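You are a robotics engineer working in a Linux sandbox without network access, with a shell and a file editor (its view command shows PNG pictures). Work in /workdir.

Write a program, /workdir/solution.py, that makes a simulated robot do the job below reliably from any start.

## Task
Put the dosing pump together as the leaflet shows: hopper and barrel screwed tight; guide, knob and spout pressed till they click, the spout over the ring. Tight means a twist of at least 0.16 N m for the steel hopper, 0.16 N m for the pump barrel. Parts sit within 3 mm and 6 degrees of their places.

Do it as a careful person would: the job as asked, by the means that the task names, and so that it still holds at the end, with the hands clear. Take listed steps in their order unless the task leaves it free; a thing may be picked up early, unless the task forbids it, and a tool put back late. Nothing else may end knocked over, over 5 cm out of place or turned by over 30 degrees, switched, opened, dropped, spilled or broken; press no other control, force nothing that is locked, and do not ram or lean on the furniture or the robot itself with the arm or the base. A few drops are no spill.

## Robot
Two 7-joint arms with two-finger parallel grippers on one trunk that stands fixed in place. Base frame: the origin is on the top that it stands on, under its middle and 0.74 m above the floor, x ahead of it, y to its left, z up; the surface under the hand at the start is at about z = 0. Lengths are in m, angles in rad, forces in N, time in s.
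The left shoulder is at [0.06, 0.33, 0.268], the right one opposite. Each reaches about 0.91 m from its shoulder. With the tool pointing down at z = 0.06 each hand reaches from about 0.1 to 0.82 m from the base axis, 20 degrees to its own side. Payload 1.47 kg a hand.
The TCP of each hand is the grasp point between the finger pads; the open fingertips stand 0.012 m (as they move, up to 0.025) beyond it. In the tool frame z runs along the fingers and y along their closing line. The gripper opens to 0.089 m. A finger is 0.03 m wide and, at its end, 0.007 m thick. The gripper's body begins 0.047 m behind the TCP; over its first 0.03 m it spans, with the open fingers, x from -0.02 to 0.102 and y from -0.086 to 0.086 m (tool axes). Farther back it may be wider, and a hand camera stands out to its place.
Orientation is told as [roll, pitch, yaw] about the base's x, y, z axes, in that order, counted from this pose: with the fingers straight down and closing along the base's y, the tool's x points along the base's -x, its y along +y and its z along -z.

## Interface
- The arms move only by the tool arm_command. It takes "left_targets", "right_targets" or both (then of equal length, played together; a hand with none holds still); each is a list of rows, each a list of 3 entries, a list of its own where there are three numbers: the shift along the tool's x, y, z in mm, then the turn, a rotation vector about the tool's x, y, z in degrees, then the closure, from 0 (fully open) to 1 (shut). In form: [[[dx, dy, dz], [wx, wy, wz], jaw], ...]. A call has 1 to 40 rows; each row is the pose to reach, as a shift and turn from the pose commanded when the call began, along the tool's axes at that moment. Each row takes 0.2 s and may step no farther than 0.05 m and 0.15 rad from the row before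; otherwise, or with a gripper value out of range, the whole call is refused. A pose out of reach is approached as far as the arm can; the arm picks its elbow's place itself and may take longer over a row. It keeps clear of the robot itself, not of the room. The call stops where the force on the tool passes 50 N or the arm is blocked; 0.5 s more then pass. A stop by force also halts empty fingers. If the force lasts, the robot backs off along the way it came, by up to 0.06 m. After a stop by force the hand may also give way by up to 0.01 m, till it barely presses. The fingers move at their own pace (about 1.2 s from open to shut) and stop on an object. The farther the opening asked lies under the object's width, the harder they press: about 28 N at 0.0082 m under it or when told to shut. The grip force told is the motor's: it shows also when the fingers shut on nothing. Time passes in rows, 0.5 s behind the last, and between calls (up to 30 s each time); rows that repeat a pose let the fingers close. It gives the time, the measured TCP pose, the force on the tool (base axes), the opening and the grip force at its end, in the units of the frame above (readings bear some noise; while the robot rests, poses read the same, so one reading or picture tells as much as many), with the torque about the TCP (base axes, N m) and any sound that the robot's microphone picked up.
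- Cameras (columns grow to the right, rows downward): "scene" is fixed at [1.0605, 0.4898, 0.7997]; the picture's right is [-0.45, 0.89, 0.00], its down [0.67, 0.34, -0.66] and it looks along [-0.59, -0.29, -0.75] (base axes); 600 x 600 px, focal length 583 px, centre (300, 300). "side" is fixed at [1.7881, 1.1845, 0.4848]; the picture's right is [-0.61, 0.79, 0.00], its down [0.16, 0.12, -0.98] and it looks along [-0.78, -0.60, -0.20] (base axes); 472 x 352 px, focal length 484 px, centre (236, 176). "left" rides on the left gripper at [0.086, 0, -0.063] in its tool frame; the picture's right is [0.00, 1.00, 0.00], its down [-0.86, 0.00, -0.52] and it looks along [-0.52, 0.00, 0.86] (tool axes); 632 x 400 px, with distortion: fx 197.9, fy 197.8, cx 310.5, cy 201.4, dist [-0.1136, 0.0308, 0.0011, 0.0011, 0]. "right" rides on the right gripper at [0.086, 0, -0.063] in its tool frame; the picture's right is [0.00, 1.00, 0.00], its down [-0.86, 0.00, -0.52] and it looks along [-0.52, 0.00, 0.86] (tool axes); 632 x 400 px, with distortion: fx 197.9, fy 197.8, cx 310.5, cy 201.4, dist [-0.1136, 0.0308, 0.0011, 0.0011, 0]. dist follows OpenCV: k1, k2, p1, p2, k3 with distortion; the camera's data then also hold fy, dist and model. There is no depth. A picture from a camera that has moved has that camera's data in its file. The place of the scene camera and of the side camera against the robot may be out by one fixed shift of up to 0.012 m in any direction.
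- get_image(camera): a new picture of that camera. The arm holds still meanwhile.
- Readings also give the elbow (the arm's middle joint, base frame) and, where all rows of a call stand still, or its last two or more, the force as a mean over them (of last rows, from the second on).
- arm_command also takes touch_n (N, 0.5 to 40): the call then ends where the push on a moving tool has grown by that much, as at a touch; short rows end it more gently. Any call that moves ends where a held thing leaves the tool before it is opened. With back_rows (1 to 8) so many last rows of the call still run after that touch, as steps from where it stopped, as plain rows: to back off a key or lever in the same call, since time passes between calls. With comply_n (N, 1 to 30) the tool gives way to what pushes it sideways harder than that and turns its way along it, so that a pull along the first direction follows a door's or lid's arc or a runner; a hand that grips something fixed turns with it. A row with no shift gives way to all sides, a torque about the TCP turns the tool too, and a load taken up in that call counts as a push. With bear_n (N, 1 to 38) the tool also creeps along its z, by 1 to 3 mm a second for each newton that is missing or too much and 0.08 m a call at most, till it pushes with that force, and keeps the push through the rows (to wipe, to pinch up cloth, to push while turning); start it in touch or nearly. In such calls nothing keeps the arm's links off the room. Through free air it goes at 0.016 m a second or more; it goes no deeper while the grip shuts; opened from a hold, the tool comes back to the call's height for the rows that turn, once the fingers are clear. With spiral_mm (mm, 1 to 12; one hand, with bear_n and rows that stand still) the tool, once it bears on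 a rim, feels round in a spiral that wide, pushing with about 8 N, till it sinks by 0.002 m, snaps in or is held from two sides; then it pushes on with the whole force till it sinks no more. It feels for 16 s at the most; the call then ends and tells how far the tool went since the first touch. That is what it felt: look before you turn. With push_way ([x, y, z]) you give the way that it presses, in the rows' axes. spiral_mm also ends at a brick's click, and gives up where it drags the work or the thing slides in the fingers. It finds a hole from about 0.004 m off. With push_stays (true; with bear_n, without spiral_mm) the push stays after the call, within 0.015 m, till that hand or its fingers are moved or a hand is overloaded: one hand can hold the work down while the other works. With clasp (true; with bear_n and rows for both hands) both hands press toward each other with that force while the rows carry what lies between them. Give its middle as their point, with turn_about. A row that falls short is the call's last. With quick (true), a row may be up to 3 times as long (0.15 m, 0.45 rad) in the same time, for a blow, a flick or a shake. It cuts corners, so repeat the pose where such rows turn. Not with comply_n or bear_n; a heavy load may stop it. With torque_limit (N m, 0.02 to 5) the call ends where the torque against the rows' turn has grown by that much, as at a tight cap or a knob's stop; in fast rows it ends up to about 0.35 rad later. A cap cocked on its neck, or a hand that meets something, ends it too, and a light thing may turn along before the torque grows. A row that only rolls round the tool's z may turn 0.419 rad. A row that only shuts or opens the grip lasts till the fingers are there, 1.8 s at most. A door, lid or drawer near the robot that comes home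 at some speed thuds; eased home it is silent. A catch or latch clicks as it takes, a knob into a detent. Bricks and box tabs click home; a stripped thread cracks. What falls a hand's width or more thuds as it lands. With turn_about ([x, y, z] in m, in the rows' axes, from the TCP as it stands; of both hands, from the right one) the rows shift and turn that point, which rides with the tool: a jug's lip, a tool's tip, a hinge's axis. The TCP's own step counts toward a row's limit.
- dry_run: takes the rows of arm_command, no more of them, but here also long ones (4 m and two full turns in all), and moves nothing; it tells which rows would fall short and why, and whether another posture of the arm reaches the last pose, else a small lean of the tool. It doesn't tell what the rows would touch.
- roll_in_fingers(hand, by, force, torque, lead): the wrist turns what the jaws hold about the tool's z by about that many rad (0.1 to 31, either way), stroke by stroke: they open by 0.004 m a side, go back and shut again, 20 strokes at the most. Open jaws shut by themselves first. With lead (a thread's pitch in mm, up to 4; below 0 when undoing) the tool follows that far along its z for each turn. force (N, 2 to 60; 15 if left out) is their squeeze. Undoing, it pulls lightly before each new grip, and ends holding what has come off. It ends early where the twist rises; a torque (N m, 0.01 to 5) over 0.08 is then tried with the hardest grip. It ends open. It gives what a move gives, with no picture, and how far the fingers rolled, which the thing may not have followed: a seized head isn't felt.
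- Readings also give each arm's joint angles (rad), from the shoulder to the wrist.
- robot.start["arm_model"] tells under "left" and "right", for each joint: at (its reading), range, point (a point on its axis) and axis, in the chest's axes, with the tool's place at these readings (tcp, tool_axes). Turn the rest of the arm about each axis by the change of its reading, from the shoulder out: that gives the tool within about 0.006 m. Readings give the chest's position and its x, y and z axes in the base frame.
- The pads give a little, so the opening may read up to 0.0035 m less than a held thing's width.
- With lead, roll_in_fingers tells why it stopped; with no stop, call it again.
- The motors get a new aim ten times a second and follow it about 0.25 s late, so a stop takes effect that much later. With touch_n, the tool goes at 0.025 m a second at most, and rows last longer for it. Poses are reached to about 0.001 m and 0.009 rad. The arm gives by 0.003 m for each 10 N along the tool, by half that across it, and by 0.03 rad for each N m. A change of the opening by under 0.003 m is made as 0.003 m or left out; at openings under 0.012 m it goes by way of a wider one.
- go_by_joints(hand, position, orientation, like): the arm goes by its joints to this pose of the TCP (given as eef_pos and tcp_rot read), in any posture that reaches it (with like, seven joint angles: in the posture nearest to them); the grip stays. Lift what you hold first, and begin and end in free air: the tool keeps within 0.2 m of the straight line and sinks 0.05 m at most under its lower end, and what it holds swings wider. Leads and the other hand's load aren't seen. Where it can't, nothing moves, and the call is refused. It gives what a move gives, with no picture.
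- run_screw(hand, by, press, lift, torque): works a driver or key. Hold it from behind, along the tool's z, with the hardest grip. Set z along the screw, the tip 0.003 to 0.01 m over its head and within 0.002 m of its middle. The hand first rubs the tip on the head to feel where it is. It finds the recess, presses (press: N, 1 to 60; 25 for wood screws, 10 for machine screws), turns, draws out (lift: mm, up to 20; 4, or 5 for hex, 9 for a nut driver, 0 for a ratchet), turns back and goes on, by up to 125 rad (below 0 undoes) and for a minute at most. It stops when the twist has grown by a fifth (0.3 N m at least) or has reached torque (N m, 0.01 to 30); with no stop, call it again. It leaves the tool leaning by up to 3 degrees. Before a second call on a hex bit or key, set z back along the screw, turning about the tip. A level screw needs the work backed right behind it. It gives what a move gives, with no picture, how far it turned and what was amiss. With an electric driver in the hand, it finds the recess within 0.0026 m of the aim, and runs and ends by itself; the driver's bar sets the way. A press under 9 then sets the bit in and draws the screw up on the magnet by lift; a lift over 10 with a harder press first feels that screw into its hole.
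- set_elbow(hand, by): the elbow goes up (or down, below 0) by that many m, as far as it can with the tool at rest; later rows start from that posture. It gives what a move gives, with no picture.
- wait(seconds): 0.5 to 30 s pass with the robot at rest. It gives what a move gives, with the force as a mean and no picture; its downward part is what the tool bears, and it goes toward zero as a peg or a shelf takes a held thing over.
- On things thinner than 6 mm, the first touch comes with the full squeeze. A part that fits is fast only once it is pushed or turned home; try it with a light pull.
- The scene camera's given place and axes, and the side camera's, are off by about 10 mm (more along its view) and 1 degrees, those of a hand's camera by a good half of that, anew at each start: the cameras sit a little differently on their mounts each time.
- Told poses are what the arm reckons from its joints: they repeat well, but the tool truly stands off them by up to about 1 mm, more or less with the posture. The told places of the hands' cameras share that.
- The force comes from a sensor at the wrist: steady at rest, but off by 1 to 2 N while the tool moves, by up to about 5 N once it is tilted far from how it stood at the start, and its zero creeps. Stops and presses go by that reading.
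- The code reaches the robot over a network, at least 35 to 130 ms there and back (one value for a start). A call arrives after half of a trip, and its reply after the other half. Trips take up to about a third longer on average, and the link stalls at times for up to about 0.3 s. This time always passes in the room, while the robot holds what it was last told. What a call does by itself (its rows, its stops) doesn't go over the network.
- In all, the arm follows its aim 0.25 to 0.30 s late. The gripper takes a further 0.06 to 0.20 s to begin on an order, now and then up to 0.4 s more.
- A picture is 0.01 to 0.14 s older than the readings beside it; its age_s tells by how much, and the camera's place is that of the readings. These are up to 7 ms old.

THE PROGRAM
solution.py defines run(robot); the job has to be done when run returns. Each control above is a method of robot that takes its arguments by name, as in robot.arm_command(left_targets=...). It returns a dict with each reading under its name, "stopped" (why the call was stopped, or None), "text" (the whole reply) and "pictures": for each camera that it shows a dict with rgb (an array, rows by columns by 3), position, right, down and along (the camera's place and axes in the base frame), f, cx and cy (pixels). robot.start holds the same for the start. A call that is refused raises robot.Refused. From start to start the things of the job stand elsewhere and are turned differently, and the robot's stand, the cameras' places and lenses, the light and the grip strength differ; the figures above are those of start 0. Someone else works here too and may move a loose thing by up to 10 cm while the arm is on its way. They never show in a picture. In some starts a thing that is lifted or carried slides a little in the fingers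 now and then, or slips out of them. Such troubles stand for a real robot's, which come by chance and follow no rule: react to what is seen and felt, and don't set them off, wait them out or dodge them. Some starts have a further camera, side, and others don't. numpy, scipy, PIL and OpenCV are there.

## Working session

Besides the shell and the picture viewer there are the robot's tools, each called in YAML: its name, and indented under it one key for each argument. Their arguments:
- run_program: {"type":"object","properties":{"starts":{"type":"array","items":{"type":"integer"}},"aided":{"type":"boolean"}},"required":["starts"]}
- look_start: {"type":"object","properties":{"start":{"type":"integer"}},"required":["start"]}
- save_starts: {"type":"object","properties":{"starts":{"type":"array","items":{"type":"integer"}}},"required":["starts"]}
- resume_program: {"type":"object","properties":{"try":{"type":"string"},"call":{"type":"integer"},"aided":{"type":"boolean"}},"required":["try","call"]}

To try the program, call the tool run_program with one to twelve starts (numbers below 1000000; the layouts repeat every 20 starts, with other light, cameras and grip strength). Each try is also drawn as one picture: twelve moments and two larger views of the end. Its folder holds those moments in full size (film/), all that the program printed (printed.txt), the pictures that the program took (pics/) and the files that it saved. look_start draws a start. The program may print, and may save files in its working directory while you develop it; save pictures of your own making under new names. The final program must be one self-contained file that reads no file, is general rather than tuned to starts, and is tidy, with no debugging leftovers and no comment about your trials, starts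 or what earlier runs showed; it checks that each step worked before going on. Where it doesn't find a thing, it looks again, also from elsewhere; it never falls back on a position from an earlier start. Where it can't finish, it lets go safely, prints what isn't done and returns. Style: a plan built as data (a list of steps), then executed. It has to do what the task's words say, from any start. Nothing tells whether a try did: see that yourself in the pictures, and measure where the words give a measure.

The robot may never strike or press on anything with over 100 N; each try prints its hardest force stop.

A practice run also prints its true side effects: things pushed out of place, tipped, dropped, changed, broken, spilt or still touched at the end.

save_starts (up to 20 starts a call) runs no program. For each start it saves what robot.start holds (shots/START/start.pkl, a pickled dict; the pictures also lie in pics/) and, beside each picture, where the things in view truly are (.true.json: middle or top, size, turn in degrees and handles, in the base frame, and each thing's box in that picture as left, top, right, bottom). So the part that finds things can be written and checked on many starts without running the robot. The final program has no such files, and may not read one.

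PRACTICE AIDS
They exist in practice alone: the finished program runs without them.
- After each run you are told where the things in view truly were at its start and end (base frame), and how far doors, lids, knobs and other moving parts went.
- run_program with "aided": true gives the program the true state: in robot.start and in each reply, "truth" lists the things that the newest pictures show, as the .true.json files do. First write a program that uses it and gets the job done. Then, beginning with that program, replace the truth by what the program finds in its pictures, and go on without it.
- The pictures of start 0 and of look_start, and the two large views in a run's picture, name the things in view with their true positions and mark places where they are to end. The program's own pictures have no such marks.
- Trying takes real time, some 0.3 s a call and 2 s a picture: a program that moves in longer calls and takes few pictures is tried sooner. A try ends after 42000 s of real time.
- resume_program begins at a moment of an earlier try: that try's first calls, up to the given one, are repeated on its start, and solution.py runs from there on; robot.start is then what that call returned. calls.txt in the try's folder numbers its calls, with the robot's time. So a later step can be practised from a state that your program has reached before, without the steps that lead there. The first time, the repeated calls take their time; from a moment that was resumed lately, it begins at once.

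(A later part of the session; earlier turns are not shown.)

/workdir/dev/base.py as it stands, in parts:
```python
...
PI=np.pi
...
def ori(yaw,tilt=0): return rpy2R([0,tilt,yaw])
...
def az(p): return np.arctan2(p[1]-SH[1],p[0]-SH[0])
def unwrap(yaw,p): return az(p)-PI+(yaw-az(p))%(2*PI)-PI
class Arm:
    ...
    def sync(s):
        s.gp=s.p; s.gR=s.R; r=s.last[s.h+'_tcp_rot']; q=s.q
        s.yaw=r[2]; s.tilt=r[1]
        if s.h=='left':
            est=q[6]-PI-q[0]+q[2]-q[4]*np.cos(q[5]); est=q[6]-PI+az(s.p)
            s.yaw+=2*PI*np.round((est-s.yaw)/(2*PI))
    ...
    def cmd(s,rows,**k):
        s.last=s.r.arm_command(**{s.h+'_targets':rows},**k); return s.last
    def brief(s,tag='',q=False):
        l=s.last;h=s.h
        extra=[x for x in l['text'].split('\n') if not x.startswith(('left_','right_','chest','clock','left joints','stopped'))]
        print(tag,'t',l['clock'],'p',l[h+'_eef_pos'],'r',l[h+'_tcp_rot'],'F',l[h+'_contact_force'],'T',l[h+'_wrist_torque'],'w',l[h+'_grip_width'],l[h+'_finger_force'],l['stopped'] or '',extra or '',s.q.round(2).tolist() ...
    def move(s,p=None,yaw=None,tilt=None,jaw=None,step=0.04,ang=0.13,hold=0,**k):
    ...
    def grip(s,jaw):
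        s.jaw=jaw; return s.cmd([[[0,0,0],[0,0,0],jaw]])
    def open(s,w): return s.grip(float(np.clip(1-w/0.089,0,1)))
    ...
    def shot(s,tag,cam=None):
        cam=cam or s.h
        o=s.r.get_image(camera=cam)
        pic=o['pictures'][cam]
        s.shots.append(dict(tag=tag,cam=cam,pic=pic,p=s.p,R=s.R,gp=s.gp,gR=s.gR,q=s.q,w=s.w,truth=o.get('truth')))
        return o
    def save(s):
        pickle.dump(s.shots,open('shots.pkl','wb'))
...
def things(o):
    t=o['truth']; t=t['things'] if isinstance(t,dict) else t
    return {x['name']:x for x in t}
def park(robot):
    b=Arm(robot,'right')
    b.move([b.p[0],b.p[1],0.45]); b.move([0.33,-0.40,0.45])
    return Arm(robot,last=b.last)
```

View /workdir/view/a.png

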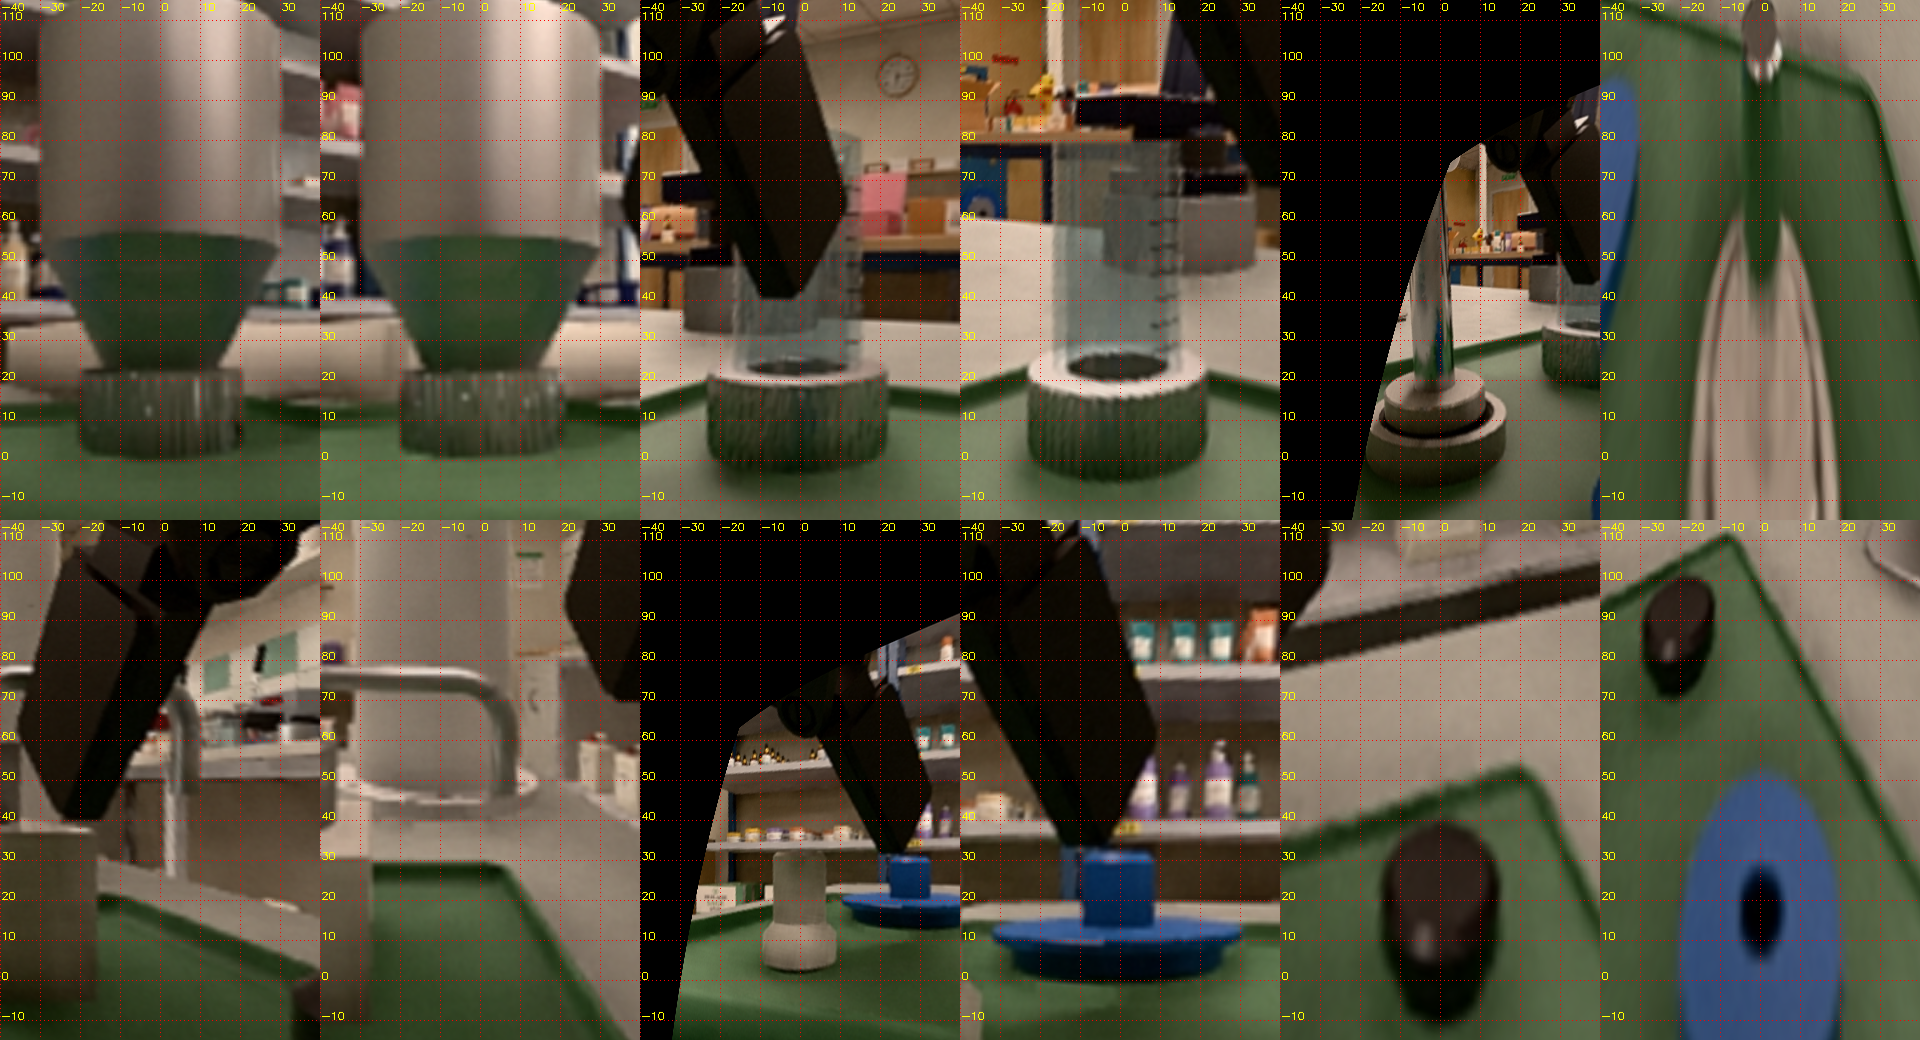

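View /workdir/view/b.png

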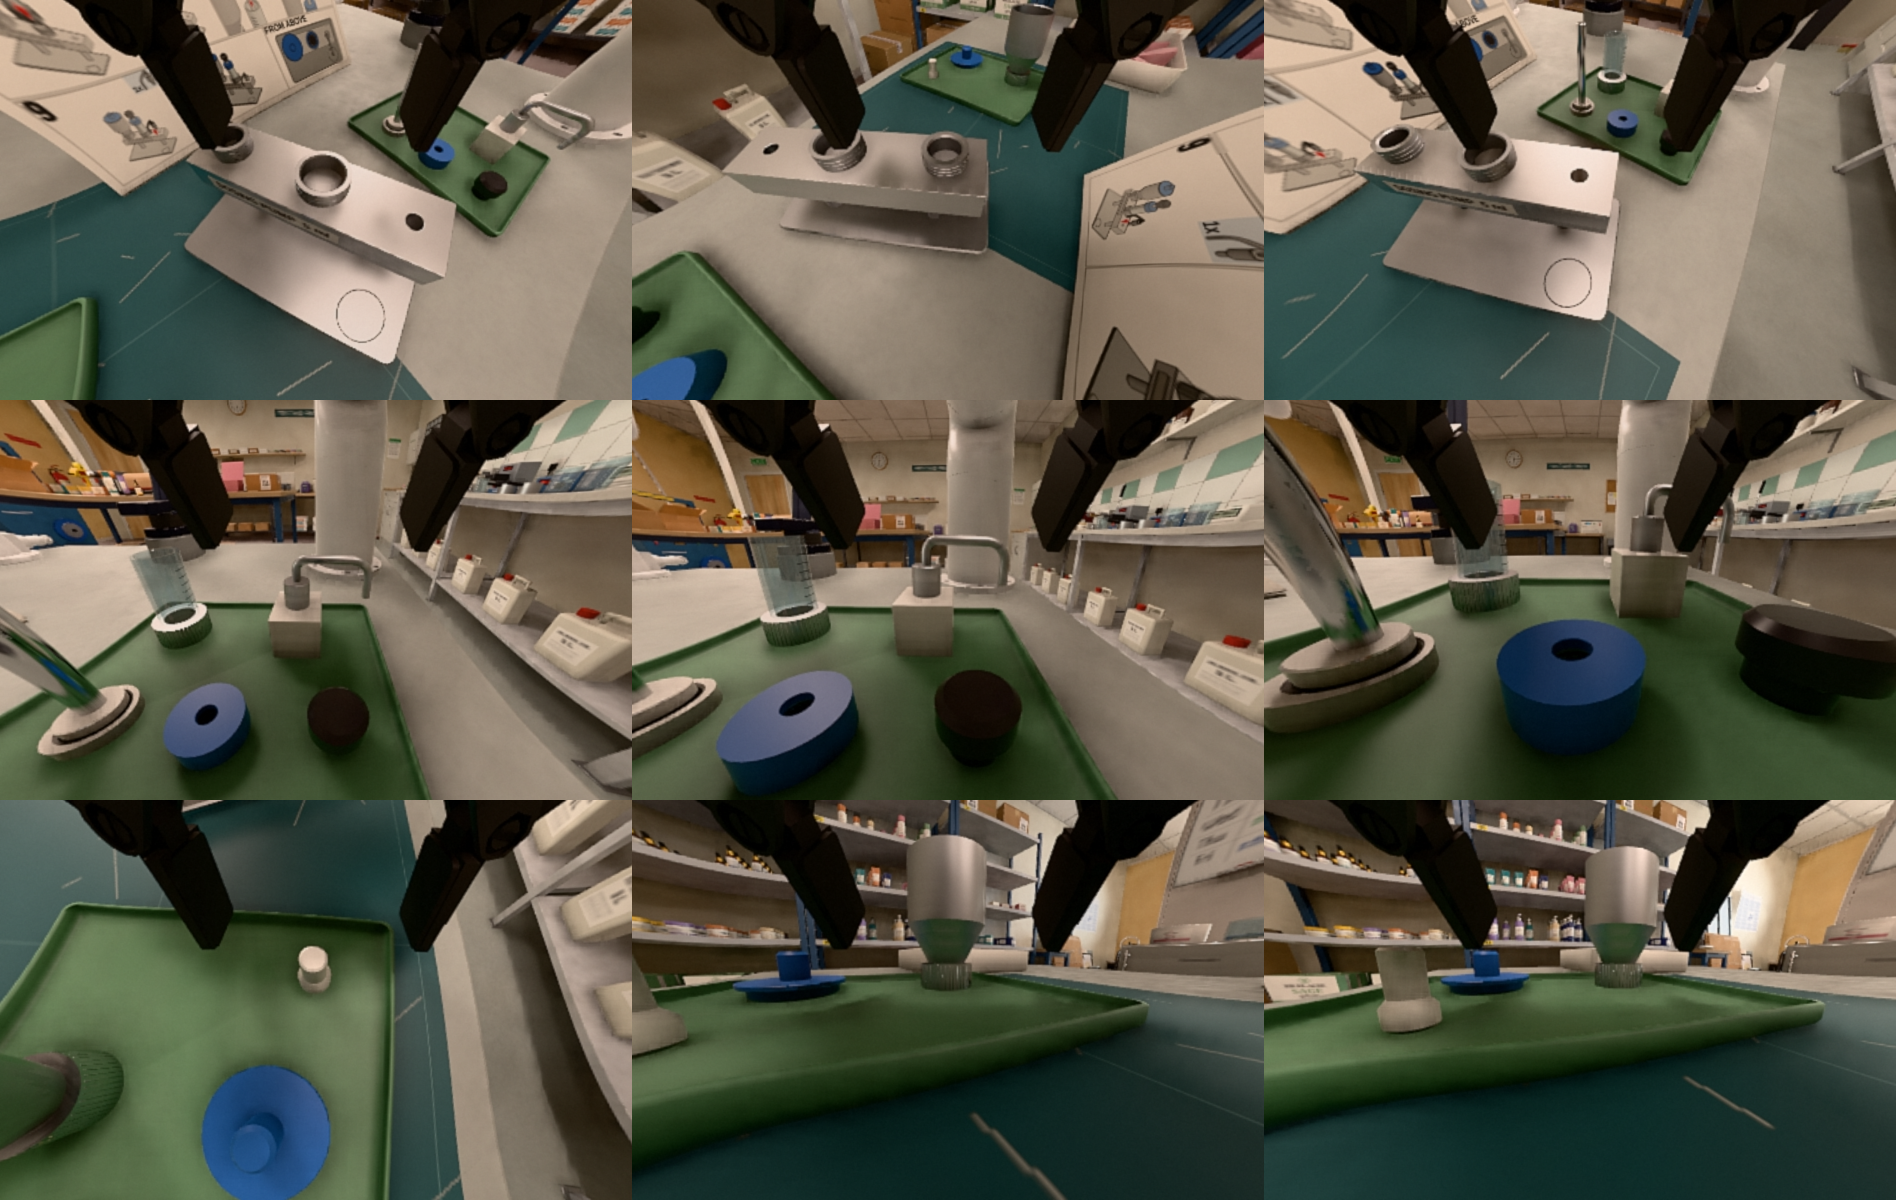

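```bash
cd /workdir
cat >> dev/base.py <<'E'
def tipd(w): return .055*np.sqrt(1-((w/2-.009)/.055)**2)-.030
def basef(T):
    B=T['dosing pump base']; c=np.array(B['centre'])*[1,1,0]; y=np.radians(B['yaw'])
    ex=np.array([np.cos(y),np.sin(y),0]); ey=np.array([-np.sin(y),np.cos(y),0])
    return (lambda u,v,z: c+ex*u+ey*v+[0,0,z]),y
def tr(a,*names):
    T=things(a.r.get_image(camera='scene'))
    for n in names:
        for k,t in T.items():
            if n in k and 'tray' not in k: print('   TRUE',k,t['centre'],t['yaw'],t['tilt'],t['foot_top_z'],{x:y for x,y in t.items() if x not in('name','centre','size','yaw','tilt','foot_top_z','box')} or '')
    return T
def at(c,z): return np.array([c[0],c[1],z])
STILL=[[0,0,0],[0,0,0]]
def press(a,n,rows=3,**k):
    a.cmd([STILL+[a.jaw]]*rows,bear_n=n,**k); a.sync()
E
cat > dev/e3.py <<'E'
def run(robot):
    a=park(robot)
    T=things(robot.start); B,by=basef(T)
    v=T['inlet valve']['centre']
    a.move(at(a.gp,0.28)); a.move([0.55,0.3,0.25],-PI); a.move(at(v,0.12),az(v)-PI,jaw=0.6); a.shot('valve pre')
    a.move(at(v,0.044)); a.brief('at valve',1); a.grip(1); a.brief('grip'); a.shot('valve grip')
    a.move(at(v,0.15)); a.brief('lift'); a.shot('valve held')
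    t=B(-.062,.02,0)
    a.move(at(t,0.15)); a.move(at(t,0.136),hold=1); a.brief('over',1); a.shot('valve over'); tr(a,'valve')
    a.move(at(t,0.11),touch_n=4); a.brief('down'); tr(a,'valve')
    a.open(0.03); a.move(at(t,0.16)); a.shot('valve in'); tr(a,'valve')
    h=T['steel hopper']['centre']
    a.move(at(t,0.17),jaw=0); a.move(at(h,0.17),az(h)-PI,0.4); a.brief('over hopper',1); a.shot('hopper pre')
    a.move(at(h,0.092)); a.brief('at hopper',1); a.grip(1); a.brief('grip'); a.shot('hopper grip')
    a.move(at(h,0.15)); a.brief('lift'); tr(a,'hopper'); a.shot('hopper held')
    a.move(at(h,0.2)+[-0.03,0,0]); a.move(at(t,0.21),az(t)-PI,hold=1); a.brief('over',1); a.shot('hopper over'); tr(a,'hopper')
    a.move(at(t,0.16),touch_n=4); a.brief('down'); tr(a,'hopper','valve','base')
    a.open(0.089); a.brief('open'); tr(a,'hopper','valve','base')
    a.move(at(t,0.18),tilt=0); a.brief('upright',1); a.shot('hopper on'); 
    a.save()
E
cat dev/base.py dev/e3.py > solution.py
```

```text
(no output)
```

run_program:
  starts: [4]
  aided: true

```text
start 4: the program ran to its end; ended at 43 s after 41 calls; force stops 0; side effects: none; picture: runs/005_start4/film.png
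truly, at the start (base frame, m): dosing pump base middle [0.516, 0.222, 0.045], turned 114.0 degrees; inlet valve middle [0.736, 0.317, 0.018], turned 175.0 degrees; pump piston middle [0.325, 0.17, 0.056], turned 180.0 degrees; hopper lid middle [0.815, 0.295, 0.018], turned 175.0 degrees; steel hopper middle [0.801, 0.191, 0.053], turned 175.0 degrees; pump barrel middle [0.245, 0.17, 0.042], turned 180.0 degrees; rod guide middle [0.327, 0.235, 0.012], turned 180.0 degrees; piston knob middle [0.327, 0.302, 0.016], turned 180.0 degrees; filling spout middle [0.25, 0.298, 0.052], turned 180.0 degrees; dosing pump leaflet middle [0.45, -0.075, 0.133], turned -172.0 degrees; washed pump tray middle [0.285, 0.23, 0.02], turned 180.0 degrees
truly, at the end (base frame, m): dosing pump base middle [0.516, 0.222, 0.045], turned 114.0 degrees; inlet valve middle [0.524, 0.157, 0.092], turned 174.0 degrees; pump piston middle [0.325, 0.17, 0.056], turned 180.0 degrees; hopper lid middle [0.815, 0.295, 0.018], turned 175.0 degrees; steel hopper middle [0.523, 0.157, 0.133], turned 169.0 degrees; pump barrel middle [0.245, 0.17, 0.042], turned 180.0 degrees; rod guide middle [0.327, 0.235, 0.012], turned 180.0 degrees; piston knob middle [0.327, 0.302, 0.016], turned 180.0 degrees; filling spout middle [0.25, 0.298, 0.052], turned 180.0 degrees; dosing pump leaflet middle [0.45, -0.075, 0.133], turned -172.0 degrees; washed pump tray middle [0.285, 0.23, 0.02], turned 180.0 degrees; washed hopper tray middle [0.776, 0.248, 0.006], turned 175.0 degrees; type holder middle [0.685, 0.111, -0.183], turned 180.0 degrees
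 
down t 22.7 p [0.5232, 0.1576, 0.1271] r [0.0, -0.002, 3.122] F [-0.3, 0.1, -0.1] T [-0.01, 0.02, 0.01] w 0.0129 27.5 stopped in row 1 (left hand): the force on the tool changed by as much as was asked; the commanded pose now lies on the row's line, as far along as the tool got  
   TRUE inlet valve [0.524, 0.157, 0.101] 175.0 0 [0.087, 0.115] 
   TRUE inlet valve [0.524, 0.157, 0.092] 174.0 0 [0.078, 0.106] 
over hopper t 28.3 p [0.801, 0.1913, 0.172] r [0.002, 0.396, 2.957] F [0.0, -1.1, -0.3] T [0.14, -0.04, 0.06] w 0.0889 0.1   [0.04, 0.8, 0.23, 1.2, -0.23, 0.77, 0.11]
at hopper t 29.5 p [0.8006, 0.1906, 0.093] r [0.0, 0.399, 2.957] F [0.3, -0.6, -0.4] T [0.08, 0.02, 0.03] w 0.0889 0.1   [0.05, 0.89, 0.2, 1.27, -0.25, 0.6, 0.14]
grip t 32.0 p [0.8009, 0.1914, 0.0932] r [0.0, 0.4, 2.958] F [0.3, -0.1, -0.4] T [0.03, 0.03, 0.02] w 0.0589 27.3   
lift t 33.0 p [0.8009, 0.1906, 0.1505] r [0.0, 0.399, 2.957] F [0.9, -0.6, -3.2] T [0.07, 0.05, 0.02] w 0.0589 27.6   
   TRUE hopper lid [0.815, 0.295, 0.018] 175.0 0 [0.004, 0.032] 
   TRUE steel hopper [0.801, 0.19, 0.111] 175.0 0 [0.062, 0.16] 
over t 36.5 p [0.5224, 0.1575, 0.2102] r [-0.002, 0.4, 2.784] F [0.1, -0.5, -3.0] T [0.05, -0.04, 0.03] w 0.0585 26.5   [-0.01, -0.14, 0.37, 2.39, 0.1, 0.48, -0.07]
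   TRUE hopper lid [0.815, 0.295, 0.018] 175.0 0 [0.004, 0.032] 
   TRUE steel hopper [0.522, 0.157, 0.17] 168.0 0 [0.12, 0.219] 
down t 38.9 p [0.523, 0.1572, 0.1739] r [-0.002, 0.403, 2.784] F [0.7, -0.5, -2.2] T [0.06, -0.04, 0.04] w 0.0585 26.4 stopped in row 2 (left hand): the force on the tool changed by as much as was asked; the commanded pose now lies on the row's line, as far along as the tool got  
   TRUE hopper lid [0.815, 0.295, 0.018] 175.0 0 [0.004, 0.032] 
   TRUE steel hopper [0.523, 0.157, 0.133] 169.0 0 [0.084, 0.182] 
   TRUE inlet valve [0.524, 0.157, 0.092] 174.0 0 [0.078, 0.106] 
   TRUE dosing pump base [0.516, 0.222, 0.045] 114.0 0 [0.0, 0.09] 
open t 40.4 p [0.523, 0.1572, 0.1739] r [-0.002, 0.403, 2.784] F [0.2, -0.4, -0.4] T [0.05, 0.0, 0.02] w 0.0889 0.1   
   TRUE hopper lid [0.815, 0.295, 0.018] 175.0 0 [0.004, 0.032] 
   TRUE steel hopper [0.523, 0.157, 0.133] 169.0 0 [0.084, 0.182] 
   TRUE inlet valve [0.524, 0.157, 0.092] 174.0 0 [0.078, 0.106] 
   TRUE dosing pump base [0.516, 0.222, 0.045] 114.0 0 [0.0, 0.09] 
upright t 42.6 p [0.5218, 0.1568, 0.179] r [-0.002, 0.0, 2.785] F [0.2, 0.0, 0.0] T [0.0, 0.03, 0.0] w 0.0889 0.1   [-0.01, 0.14, 0.38, 2.03, -0.06, 0.98, 0.05]
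```

```bash
cd /workdir; tail -3 runs/005_start4/calls.txt; cat > dev/e4.py <<'E'
def run(robot):
    a=Arm(robot); T=tr(a,'steel')
    h=T['steel hopper']['centre']
    a.move([0.5230,0.1572,0.176]); a.brief('at',1)
    for i in range(4):
        a.last=robot.roll_in_fingers(hand='left',by=3.0 if i==0 else 8.0,force=20,torque=0.25,lead=2.0); a.brief('roll',1); tr(a,'steel','base')
        print(a.last.keys())
        if a.last['stopped']: break
E
cat dev/base.py dev/e4.py > solution.py
```

```text
39 40.4 s get_image
40 42.6 s arm_command
41 42.6 s get_image
```

resume_program:
  try: "005_start4"
  call: 41
  aided: true

```text
start 4: the program ran to its end; ended at 115 s after 8 calls; force stops 0; side effects: none; picture: runs/006_start4/film.png
truly, at the start (base frame, m): dosing pump base middle [0.516, 0.222, 0.045], turned 114.0 degrees; inlet valve middle [0.736, 0.317, 0.018], turned 175.0 degrees; pump piston middle [0.325, 0.17, 0.056], turned 180.0 degrees; hopper lid middle [0.815, 0.295, 0.018], turned 175.0 degrees; steel hopper middle [0.801, 0.191, 0.053], turned 175.0 degrees; pump barrel middle [0.245, 0.17, 0.042], turned 180.0 degrees; rod guide middle [0.327, 0.235, 0.012], turned 180.0 degrees; piston knob middle [0.327, 0.302, 0.016], turned 180.0 degrees; filling spout middle [0.25, 0.298, 0.052], turned 180.0 degrees; dosing pump leaflet middle [0.45, -0.075, 0.133], turned -172.0 degrees; washed pump tray middle [0.285, 0.23, 0.02], turned 180.0 degrees
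truly, at the end (base frame, m): dosing pump base middle [0.517, 0.223, 0.045], turned 112.0 degrees; inlet valve middle [0.522, 0.158, 0.092], turned 172.0 degrees; pump piston middle [0.325, 0.17, 0.056], turned 180.0 degrees; hopper lid middle [0.815, 0.295, 0.018], turned 175.0 degrees; steel hopper middle [0.522, 0.158, 0.127], turned 173.0 degrees; pump barrel middle [0.245, 0.17, 0.042], turned 180.0 degrees; rod guide middle [0.327, 0.235, 0.012], turned 180.0 degrees; piston knob middle [0.327, 0.302, 0.016], turned 180.0 degrees; filling spout middle [0.25, 0.298, 0.052], turned 180.0 degrees; dosing pump leaflet middle [0.45, -0.075, 0.133], turned -172.0 degrees; washed pump tray middle [0.285, 0.23, 0.02], turned 180.0 degrees; washed hopper tray middle [0.776, 0.248, 0.006], turned 175.0 degrees; type holder middle [0.685, 0.111, -0.183], turned 180.0 degrees
8, 2.03, -0.07, 0.98, 0.05]
roll t 60.5 p [0.5233, 0.1567, 0.1753] r [0.012, 0.004, 1.873] F [-0.1, 0.1, 0.1] T [-0.01, -0.03, 0.0] w 0.0729 0.1  ['fingers rolled: 3.002', 'strokes: 3'] [-0.03, 0.15, 0.4, 2.02, -0.06, 0.98, -0.87]
   TRUE steel hopper [0.523, 0.157, 0.132] -4.0 0 [0.083, 0.181] 
   TRUE dosing pump base [0.516, 0.222, 0.045] 114.0 0 [0.0, 0.09] 
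dict_keys(['stopped', 'text', 'clock', 'left_eef_pos', 'left_tcp_rot', 'left_contact_force', 'left_mean force', 'left_wrist_torque', 'left_grip_width', 'left_finger_force', 'left_joint angles', 'left_elbow', 'right_eef_pos', 'right_tcp_rot', 'right_contact_force', 'right_mean force', 'right_wrist_torque', 'right_grip_width', 'right_finger_force', 'right_joint angles', 'right_elbow', 'chest position', 'chest axes', 'fingers rolled', 'strokes', 'truth', 'pictures'])
roll t 90.7 p [0.5227, 0.1569, 0.1721] r [0.016, 0.014, 0.148] F [0.0, 0.2, -0.1] T [-0.03, 0.0, 0.01] w 0.0729 0.0  ['fingers rolled: 7.994', 'strokes: 4'] [-0.08, 0.17, 0.46, 2.02, -0.1, 1.0, -2.56]
   TRUE steel hopper [0.523, 0.157, 0.128] -102.0 0 [0.079, 0.177] 
   TRUE dosing pump base [0.516, 0.222, 0.045] 114.0 0 [0.0, 0.09] 
dict_keys(['stopped', 'text', 'clock', 'left_eef_pos', 'left_tcp_rot', 'left_contact_force', 'left_mean force', 'left_wrist_torque', 'left_grip_width', 'left_finger_force', 'left_joint angles', 'left_elbow', 'right_eef_pos', 'right_tcp_rot', 'right_contact_force', 'right_mean force', 'right_wrist_torque', 'right_grip_width', 'right_finger_force', 'right_joint angles', 'right_elbow', 'chest position', 'chest axes', 'fingers rolled', 'strokes', 'truth', 'pictures'])
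roll t 114.8 p [0.5232, 0.1573, 0.1718] r [-0.012, -0.02, 2.78] F [-0.3, 0.1, -0.1] T [-0.02, -0.05, 0.01] w 0.0729 0.1 the twist at the wrist rose to the torque asked for ['fingers rolled: 1.518', 'strokes: 3'] [0.13, 0.16, 0.24, 2.02, -0.06, 0.99, 0.04]
   TRUE steel hopper [0.522, 0.158, 0.127] 173.0 0 [0.078, 0.176] 
   TRUE dosing pump base [0.517, 0.223, 0.045] 112.0 0 [0.0, 0.09] 
dict_keys(['stopped', 'text', 'clock', 'left_eef_pos', 'left_tcp_rot', 'left_contact_force', 'left_mean force', 'left_wrist_torque', 'left_grip_width', 'left_finger_force', 'left_joint angles', 'left_elbow', 'right_eef_pos', 'right_tcp_rot', 'right_contact_force', 'right_mean force', 'right_wrist_torque', 'right_grip_width', 'right_finger_force', 'right_joint angles', 'right_elbow', 'chest position', 'chest axes', 'fingers rolled', 'strokes', 'truth', 'pictures'])
```

```bash
cd /workdir; cat runs/006_start4/calls.txt | tail -9; cat > dev/e4.py <<'E'
def run(robot):
    a=Arm(robot); T=tr(a,'steel')
    a.move([0.5232,0.1573,0.172],az(a.p)-PI+1.0,0,jaw=0.15); a.brief('at',1)
    a.grip(1); a.brief('grip')
    a.move(yaw=a.yaw-1.0); a.brief('turn'); tr(a,'steel','base')
    for i in range(24):
        a.move(yaw=a.yaw-0.03,hold=2); a.brief('turn'); 
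        if i%2==1: tr(a,'steel','base')
    a.open(0.075); a.brief(); tr(a,'steel','base')
E
cat dev/base.py dev/e4.py > solution.py
```

```text
41 42.6 s get_image
42 42.7 s get_image
43 43.5 s arm_command
44 60.5 s roll_in_fingers
45 60.5 s get_image
46 90.7 s roll_in_fingers
47 90.8 s get_image
48 114.8 s roll_in_fingers
49 114.8 s get_image
```

resume_program:
  try: "006_start4"
  call: 47
  aided: true

```text
start 4: the program ran to its end; ended at 132 s after 44 calls; force stops 0; side effects: none; picture: runs/007_start4/film.png
truly, at the start (base frame, m): dosing pump base middle [0.516, 0.222, 0.045], turned 114.0 degrees; inlet valve middle [0.736, 0.317, 0.018], turned 175.0 degrees; pump piston middle [0.325, 0.17, 0.056], turned 180.0 degrees; hopper lid middle [0.815, 0.295, 0.018], turned 175.0 degrees; steel hopper middle [0.801, 0.191, 0.053], turned 175.0 degrees; pump barrel middle [0.245, 0.17, 0.042], turned 180.0 degrees; rod guide middle [0.327, 0.235, 0.012], turned 180.0 degrees; piston knob middle [0.327, 0.302, 0.016], turned 180.0 degrees; filling spout middle [0.25, 0.298, 0.052], turned 180.0 degrees; dosing pump leaflet middle [0.45, -0.075, 0.133], turned -172.0 degrees; washed pump tray middle [0.285, 0.23, 0.02], turned 180.0 degrees
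truly, at the end (base frame, m): dosing pump base middle [0.516, 0.222, 0.045], turned 114.0 degrees; pump piston middle [0.325, 0.17, 0.056], turned 180.0 degrees; hopper lid middle [0.815, 0.295, 0.018], turned 175.0 degrees; steel hopper middle [0.523, 0.157, 0.127], turned 168.0 degrees; pump barrel middle [0.245, 0.17, 0.042], turned 180.0 degrees; rod guide middle [0.327, 0.235, 0.012], turned 180.0 degrees; piston knob middle [0.327, 0.302, 0.016], turned 180.0 degrees; filling spout middle [0.25, 0.298, 0.052], turned 180.0 degrees; dosing pump leaflet middle [0.45, -0.075, 0.133], turned -172.0 degrees; washed pump tray middle [0.285, 0.23, 0.02], turned 180.0 degrees; washed hopper tray middle [0.776, 0.248, 0.006], turned 175.0 degrees; type holder middle [0.685, 0.111, -0.183], turned 180.0 degrees
.5 p [0.5232, 0.1573, 0.1724] r [0.002, 0.002, 2.401] F [-0.4, 0.0, 0.0] T [0.02, -0.03, 0.23] w 0.0581 27.5   
turn t 118.8 p [0.5231, 0.1574, 0.1724] r [0.002, 0.001, 2.372] F [-0.8, 0.3, -0.3] T [-0.02, -0.05, 0.23] w 0.0581 27.8   
   TRUE steel hopper [0.523, 0.157, 0.127] 177.0 0 [0.078, 0.176] 
   TRUE dosing pump base [0.516, 0.222, 0.045] 114.0 0 [0.0, 0.09] 
turn t 120.0 p [0.523, 0.1575, 0.1724] r [0.002, 0.002, 2.344] F [-0.8, 0.3, -0.2] T [0.0, -0.03, 0.24] w 0.0577 27.1   
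turn t 121.2 p [0.5228, 0.1577, 0.1723] r [0.002, 0.002, 2.316] F [-0.6, 0.1, -0.2] T [0.04, -0.01, 0.25] w 0.0577 26.7   
   TRUE steel hopper [0.523, 0.157, 0.127] 174.0 0 [0.078, 0.176] 
   TRUE dosing pump base [0.516, 0.222, 0.045] 114.0 0 [0.0, 0.09] 
turn t 122.4 p [0.5227, 0.1579, 0.1723] r [0.002, 0.002, 2.288] F [-0.6, 0.1, 0.0] T [0.05, 0.0, 0.24] w 0.0577 26.8   
turn t 123.6 p [0.5233, 0.1572, 0.1724] r [0.002, 0.0, 2.251] F [-0.1, -0.2, 0.1] T [0.01, -0.02, 0.13] w 0.0573 25.8   
   TRUE steel hopper [0.523, 0.157, 0.127] 173.0 0 [0.078, 0.176] 
   TRUE dosing pump base [0.516, 0.222, 0.045] 114.0 0 [0.0, 0.09] 
turn t 124.8 p [0.5232, 0.1573, 0.1724] r [0.001, 0.0, 2.229] F [-0.3, 0.2, 0.2] T [-0.08, -0.01, 0.3] w 0.0573 25.6   
turn t 126.0 p [0.5232, 0.1573, 0.1724] r [0.002, 0.0, 2.199] F [-0.4, -0.2, 0.0] T [-0.03, -0.05, 0.29] w 0.0573 25.4   
   TRUE steel hopper [0.523, 0.157, 0.127] 170.0 0 [0.078, 0.176] 
   TRUE dosing pump base [0.516, 0.222, 0.045] 114.0 0 [0.0, 0.09] 
turn t 127.2 p [0.5232, 0.1573, 0.1723] r [0.002, 0.0, 2.168] F [0.0, -0.2, -0.2] T [-0.02, 0.0, 0.28] w 0.0573 25.7   
turn t 128.4 p [0.5232, 0.1573, 0.1723] r [0.001, 0.0, 2.15] F [-0.2, -0.7, 0.0] T [0.0, -0.01, 0.66] w 0.0569 25.0   
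   TRUE steel hopper [0.523, 0.157, 0.127] 168.0 0 [0.078, 0.176] 
   TRUE dosing pump base [0.516, 0.222, 0.045] 114.0 0 [0.0, 0.09] 
turn t 129.7 p [0.5229, 0.1578, 0.1723] r [0.002, 0.0, 2.126] F [-1.5, 0.8, 0.3] T [-0.03, 0.02, 0.97] w 0.0573 25.9   
turn t 130.9 p [0.523, 0.1573, 0.1723] r [0.002, 0.0, 2.095] F [-0.1, -1.8, 0.0] T [0.03, -0.02, 0.94] w 0.0577 27.0   
   TRUE steel hopper [0.523, 0.157, 0.127] 168.0 0 [0.078, 0.176] 
   TRUE dosing pump base [0.516, 0.222, 0.045] 114.0 0 [0.0, 0.09] 
 t 132.1 p [0.523, 0.1573, 0.1722] r [0.002, 0.0, 2.068] F [0.0, -0.3, -0.2] T [0.05, 0.0, 0.01] w 0.0753 0.1   
   TRUE steel hopper [0.523, 0.157, 0.127] 168.0 0 [0.078, 0.176] 
   TRUE dosing pump base [0.516, 0.222, 0.045] 114.0 0 [0.0, 0.09]
```

```bash
cd /workdir; cut -c1-200 $(ls -d runs/*/ | tail -1)printed.txt
```

```text
   TRUE steel hopper [0.523, 0.157, 0.128] -102.0 0 [0.079, 0.177] 
at t 97.6 p [0.5235, 0.157, 0.1729] r [0.002, 0.0, -2.492] F [-0.1, -0.5, -0.3] T [0.07, -0.02, 0.0] w 0.076 0.0   [0.17, 0.14, 0.2, 2.04, -0.03, 0.96, 1.03]
grip t 99.5 p [0.5233, 0.1573, 0.173] r [0.002, 0.002, -2.494] F [-0.2, -0.5, -0.2] T [0.05, -0.04, 0.0] w 0.0581 27.6   
turn t 101.7 p [0.5233, 0.1573, 0.1725] r [0.004, 0.0, 2.787] F [0.0, -0.3, -0.1] T [0.05, 0.02, 0.04] w 0.0581 27.4   
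   TRUE steel hopper [0.523, 0.157, 0.128] -160.0 0 [0.079, 0.177] 
   TRUE dosing pump base [0.516, 0.222, 0.045] 114.0 0 [0.0, 0.09] 
turn t 102.9 p [0.5233, 0.1573, 0.1725] r [0.004, 0.0, 2.754] F [-0.3, 0.2, 0.1] T [-0.03, -0.05, 0.02] w 0.0581 27.8   
turn t 104.1 p [0.5233, 0.1573, 0.1725] r [0.004, 0.0, 2.73] F [0.0, -0.1, -0.1] T [0.01, 0.0, 0.04] w 0.0581 26.9   
   TRUE steel hopper [0.523, 0.157, 0.128] -163.0 0 [0.079, 0.177] 
   TRUE dosing pump base [0.516, 0.222, 0.045] 114.0 0 [0.0, 0.09] 
turn t 105.4 p [0.5234, 0.1572, 0.1725] r [0.003, 0.0, 2.7] F [0.0, 0.0, 0.1] T [-0.02, -0.01, 0.06] w 0.0581 27.8   
turn t 106.5 p [0.5234, 0.1572, 0.1725] r [0.003, 0.0, 2.672] F [0.0, 0.1, 0.3] T [-0.03, 0.0, 0.08] w 0.0581 27.7   
   TRUE steel hopper [0.523, 0.157, 0.128] -166.0 0 [0.079, 0.177] 
   TRUE dosing pump base [0.516, 0.222, 0.045] 114.0 0 [0.0, 0.09] 
turn t 107.8 p [0.5234, 0.1572, 0.1725] r [0.004, 0.0, 2.642] F [0.0, 0.1, 0.3] T [-0.03, -0.01, 0.1] w 0.0581 27.9   
turn t 109.0 p [0.5234, 0.1572, 0.1725] r [0.004, 0.0, 2.613] F [-0.1, 0.0, 0.1] T [-0.02, -0.01, 0.12] w 0.0581 27.9   
   TRUE steel hopper [0.523, 0.157, 0.128] -170.0 0 [0.079, 0.177] 
   TRUE dosing pump base [0.516, 0.222, 0.045] 114.0 0 [0.0, 0.09] 
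turn t 110.2 p [0.5234, 0.1572, 0.1725] r [0.003, 0.0, 2.581] F [-0.1, -0.3, -0.1] T [0.01, -0.02, 0.13] w 0.0581 27.2   
turn t 111.4 p [0.5234, 0.1572, 0.1724] r [0.004, 0.0, 2.55] F [0.2, -0.1, -0.1] T [-0.04, 0.03, 0.16] w 0.0581 27.6   
   TRUE steel hopper [0.523, 0.157, 0.127] -173.0 0 [0.078, 0.176] 
   TRUE dosing pump base [0.516, 0.222, 0.045] 114.0 0 [0.0, 0.09] 
turn t 112.6 p [0.5234, 0.1572, 0.1724] r [0.003, 0.0, 2.522] F [-0.3, -0.3, -0.2] T [0.02, -0.05, 0.16] w 0.0581 27.4   
turn t 113.8 p [0.5234, 0.1572, 0.1724] r [0.004, 0.0, 2.492] F [0.1, 0.0, 0.0] T [-0.02, 0.01, 0.17] w 0.0581 27.6   
   TRUE steel hopper [0.523, 0.157, 0.127] -177.0 0 [0.078, 0.176] 
   TRUE dosing pump base [0.516, 0.222, 0.045] 114.0 0 [0.0, 0.09] 
turn t 115.0 p [0.5234, 0.1572, 0.1724] r [0.003, 0.0, 2.466] F [-0.1, -0.3, -0.2] T [0.01, -0.01, 0.21] w 0.0581 28.0   
turn t 116.2 p [0.5233, 0.1573, 0.1724] r [0.002, 0.001, 2.435] F [-0.3, 0.3, 0.2] T [-0.05, -0.04, 0.22] w 0.0581 27.8   
   TRUE steel hopper [0.523, 0.157, 0.127] -180.0 0 [0.078, 0.176] 
   TRUE dosing pump base [0.516, 0.222, 0.045] 114.0 0 [0.0, 0.09] 
turn t 117.5 p [0.5232, 0.1573, 0.1724] r [0.002, 0.002, 2.401] F [-0.4, 0.0, 0.0] T [0.02, -0.03, 0.23] w 0.0581 27.5   
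turn t 118.8 p [0.5231, 0.1574, 0.1724] r [0.002, 0.001, 2.372] F [-0.8, 0.3, -0.3] T [-0.02, -0.05, 0.23] w 0.0581 27.8   
   TRUE steel hopper [0.523, 0.157, 0.127] 177.0 0 [0.078, 0.176] 
   TRUE dosing pump base [0.516, 0.222, 0.045] 114.0 0 [0.0, 0.09] 
turn t 120.0 p [0.523, 0.1575, 0.1724] r [0.002, 0.002, 2.344] F [-0.8, 0.3, -0.2] T [0.0, -0.03, 0.24] w 0.0577 27.1   
turn t 121.2 p [0.5228, 0.1577, 0.1723] r [0.002, 0.002, 2.316] F [-0.6, 0.1, -0.2] T [0.04, -0.01, 0.25] w 0.0577 26.7   
   TRUE steel hopper [0.523, 0.157, 0.127] 174.0 0 [0.078, 0.176] 
   TRUE dosing pump base [0.516, 0.222, 0.045] 114.0 0 [0.0, 0.09] 
turn t 122.4 p [0.5227, 0.1579, 0.1723] r [0.002, 0.002, 2.288] F [-0.6, 0.1, 0.0] T [0.05, 0.0, 0.24] w 0.0577 26.8   
turn t 123.6 p [0.5233, 0.1572, 0.1724] r [0.002, 0.0, 2.251] F [-0.1, -0.2, 0.1] T [0.01, -0.02, 0.13] w 0.0573 25.8   
   TRUE steel hopper [0.523, 0.157, 0.127] 173.0 0 [0.078, 0.176] 
   TRUE dosing pump base [0.516, 0.222, 0.045] 114.0 0 [0.0, 0.09] 
turn t 124.8 p [0.5232, 0.1573, 0.1724] r [0.001, 0.0, 2.229] F [-0.3, 0.2, 0.2] T [-0.08, -0.01, 0.3] w 0.0573 25.6   
turn t 126.0 p [0.5232, 0.1573, 0.1724] r [0.002, 0.0, 2.199] F [-0.4, -0.2, 0.0] T [-0.03, -0.05, 0.29] w 0.0573 25.4   
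   TRUE steel hopper [0.523, 0.157, 0.127] 170.0 0 [0.078, 0.176] 
   TRUE dosing pump base [0.516, 0.222, 0.045] 114.0 0 [0.0, 0.09] 
turn t 127.2 p [0.5232, 0.1573, 0.1723] r [0.002, 0.0, 2.168] F [0.0, -0.2, -0.2] T [-0.02, 0.0, 0.28] w 0.0573 25.7   
turn t 128.4 p [0.5232, 0.1573, 0.1723] r [0.001, 0.0, 2.15] F [-0.2, -0.7, 0.0] T [0.0, -0.01, 0.66] w 0.0569 25.0   
   TRUE steel hopper [0.523, 0.157, 0.127] 168.0 0 [0.078, 0.176] 
   TRUE dosing pump base [0.516, 0.222, 0.045] 114.0 0 [0.0, 0.09] 
turn t 129.7 p [0.5229, 0.1578, 0.1723] r [0.002, 0.0, 2.126] F [-1.5, 0.8, 0.3] T [-0.03, 0.02, 0.97] w 0.0573 25.9   
turn t 130.9 p [0.523, 0.1573, 0.1723] r [0.002, 0.0, 2.095] F [-0.1, -1.8, 0.0] T [0.03, -0.02, 0.94] w 0.0577 27.0   
   TRUE steel hopper [0.523, 0.157, 0.127] 168.0 0 [0.078, 0.176] 
   TRUE dosing pump base [0.516, 0.222, 0.045] 114.0 0 [0.0, 0.09] 
 t 132.1 p [0.523, 0.1573, 0.1722] r [0.002, 0.0, 2.068] F [0.0, -0.3, -0.2] T [0.05, 0.0, 0.01] w 0.0753 0.1   
   TRUE steel hopper [0.523, 0.157, 0.127] 168.0 0 [0.078, 0.176] 
   TRUE dosing pump base [0.516, 0.222, 0.045] 114.0 0 [0.0, 0.09] 
```

```bash
cd /workdir
cat >> dev/base.py <<'E'
def tcp_for(G,yaw,tilt,w,e): return np.array(G)-ori(yaw,tilt)[:,2]*(tipd(w)-e)
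def Tz(a): return a.last['left_wrist_torque'][2]
def jawfor(w): return float(1-w/0.089)
E
cat > dev/e5.py <<'E'
def run(robot):
    a=Arm(robot); T=tr(a,'steel'); B,by=basef(T)
    h=at(T['steel hopper']['centre'],0); l=T['hopper lid']['centre']
    a.move(at(h,0.24),jaw=0.5); a.move(at(h,0.24),az(l)-PI,0.4); y=az(l)-PI
    g=tcp_for(at(l,0.0265),y,0.4,0.018,0.006)
    a.move(at(g,0.2)-[0.03,0,0]);a.move(g+[0,0,0.05]); a.shot('lid pre'); a.move(g); a.brief('at lid',1); a.grip(1); a.brief('grip'); a.shot('lid grip')
    a.move(g+[0,0,0.06]); a.brief('lift'); tr(a,'lid'); a.shot('lid held')
    a.move(at(g,0.2)-[0.04,0,0])
    g=tcp_for(h+[0,0,0.171+0.0225],y,0.4,0.018,0.006)
    a.move(g+[0,0,0.03]); a.move(g+[0,0,0.012],hold=1); a.shot('lid over'); tr(a,'lid')
    a.move(g-[0,0,0.005],touch_n=4); a.brief('down'); tr(a,'lid')
    a.open(0.035); tr(a,'lid'); a.move(g+[0,0,0.04]); a.shot('lid on')
    b=T['pump barrel']['centre']; y=az(b)-PI
    a.move(at(b,0.25),y,0,jaw=jawfor(0.055)); a.brief('high',1); a.move(at(b,0.13)); a.shot('barrel pre')
    a.move(at(b,0.086)); a.brief('at barrel',1); a.grip(1); a.brief('grip'); a.shot('barrel grip')
    a.move(at(b,0.21)); a.brief('lift',1); tr(a,'barrel'); a.shot('barrel held')
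    t=B(.008,.02,0); y=unwrap(by-PI,t)
    a.move(at(t+0.07*np.array([np.cos(by),np.sin(by),0]),0.21),y); a.move(at(t,0.19)); a.move(at(t,0.178),hold=1); a.brief('over',1); a.shot('barrel over'); tr(a,'barrel')
    a.move(at(t,0.155),touch_n=4); a.brief('down'); tr(a,'barrel')
    a.save()
    y0=a.yaw
    for i in range(14):
        a.move(a.gp-[0,0,0.0005],y0-0.6,torque_limit=0.08,hold=1); a.brief('turn'); tr(a,'barrel')
        if a.last['stopped']: break
        a.open(0.040); a.move(yaw=y0+0.6); a.brief('back'); a.grip(1)
    for i in range(10):
        a.move(yaw=a.yaw-0.04,hold=2); a.brief('fine')
        if Tz(a)>0.27: break
    a.open(0.04); tr(a,'barrel','base','lid'); a.move(yaw=y0); a.move(at(t,0.24)); a.shot('barrel on')
    a.save()
E
cat dev/base.py dev/e5.py > solution.py; tail -2 runs/007_start4/calls.txt
```

```text
90 132.1 s arm_command
91 132.4 s get_image
```

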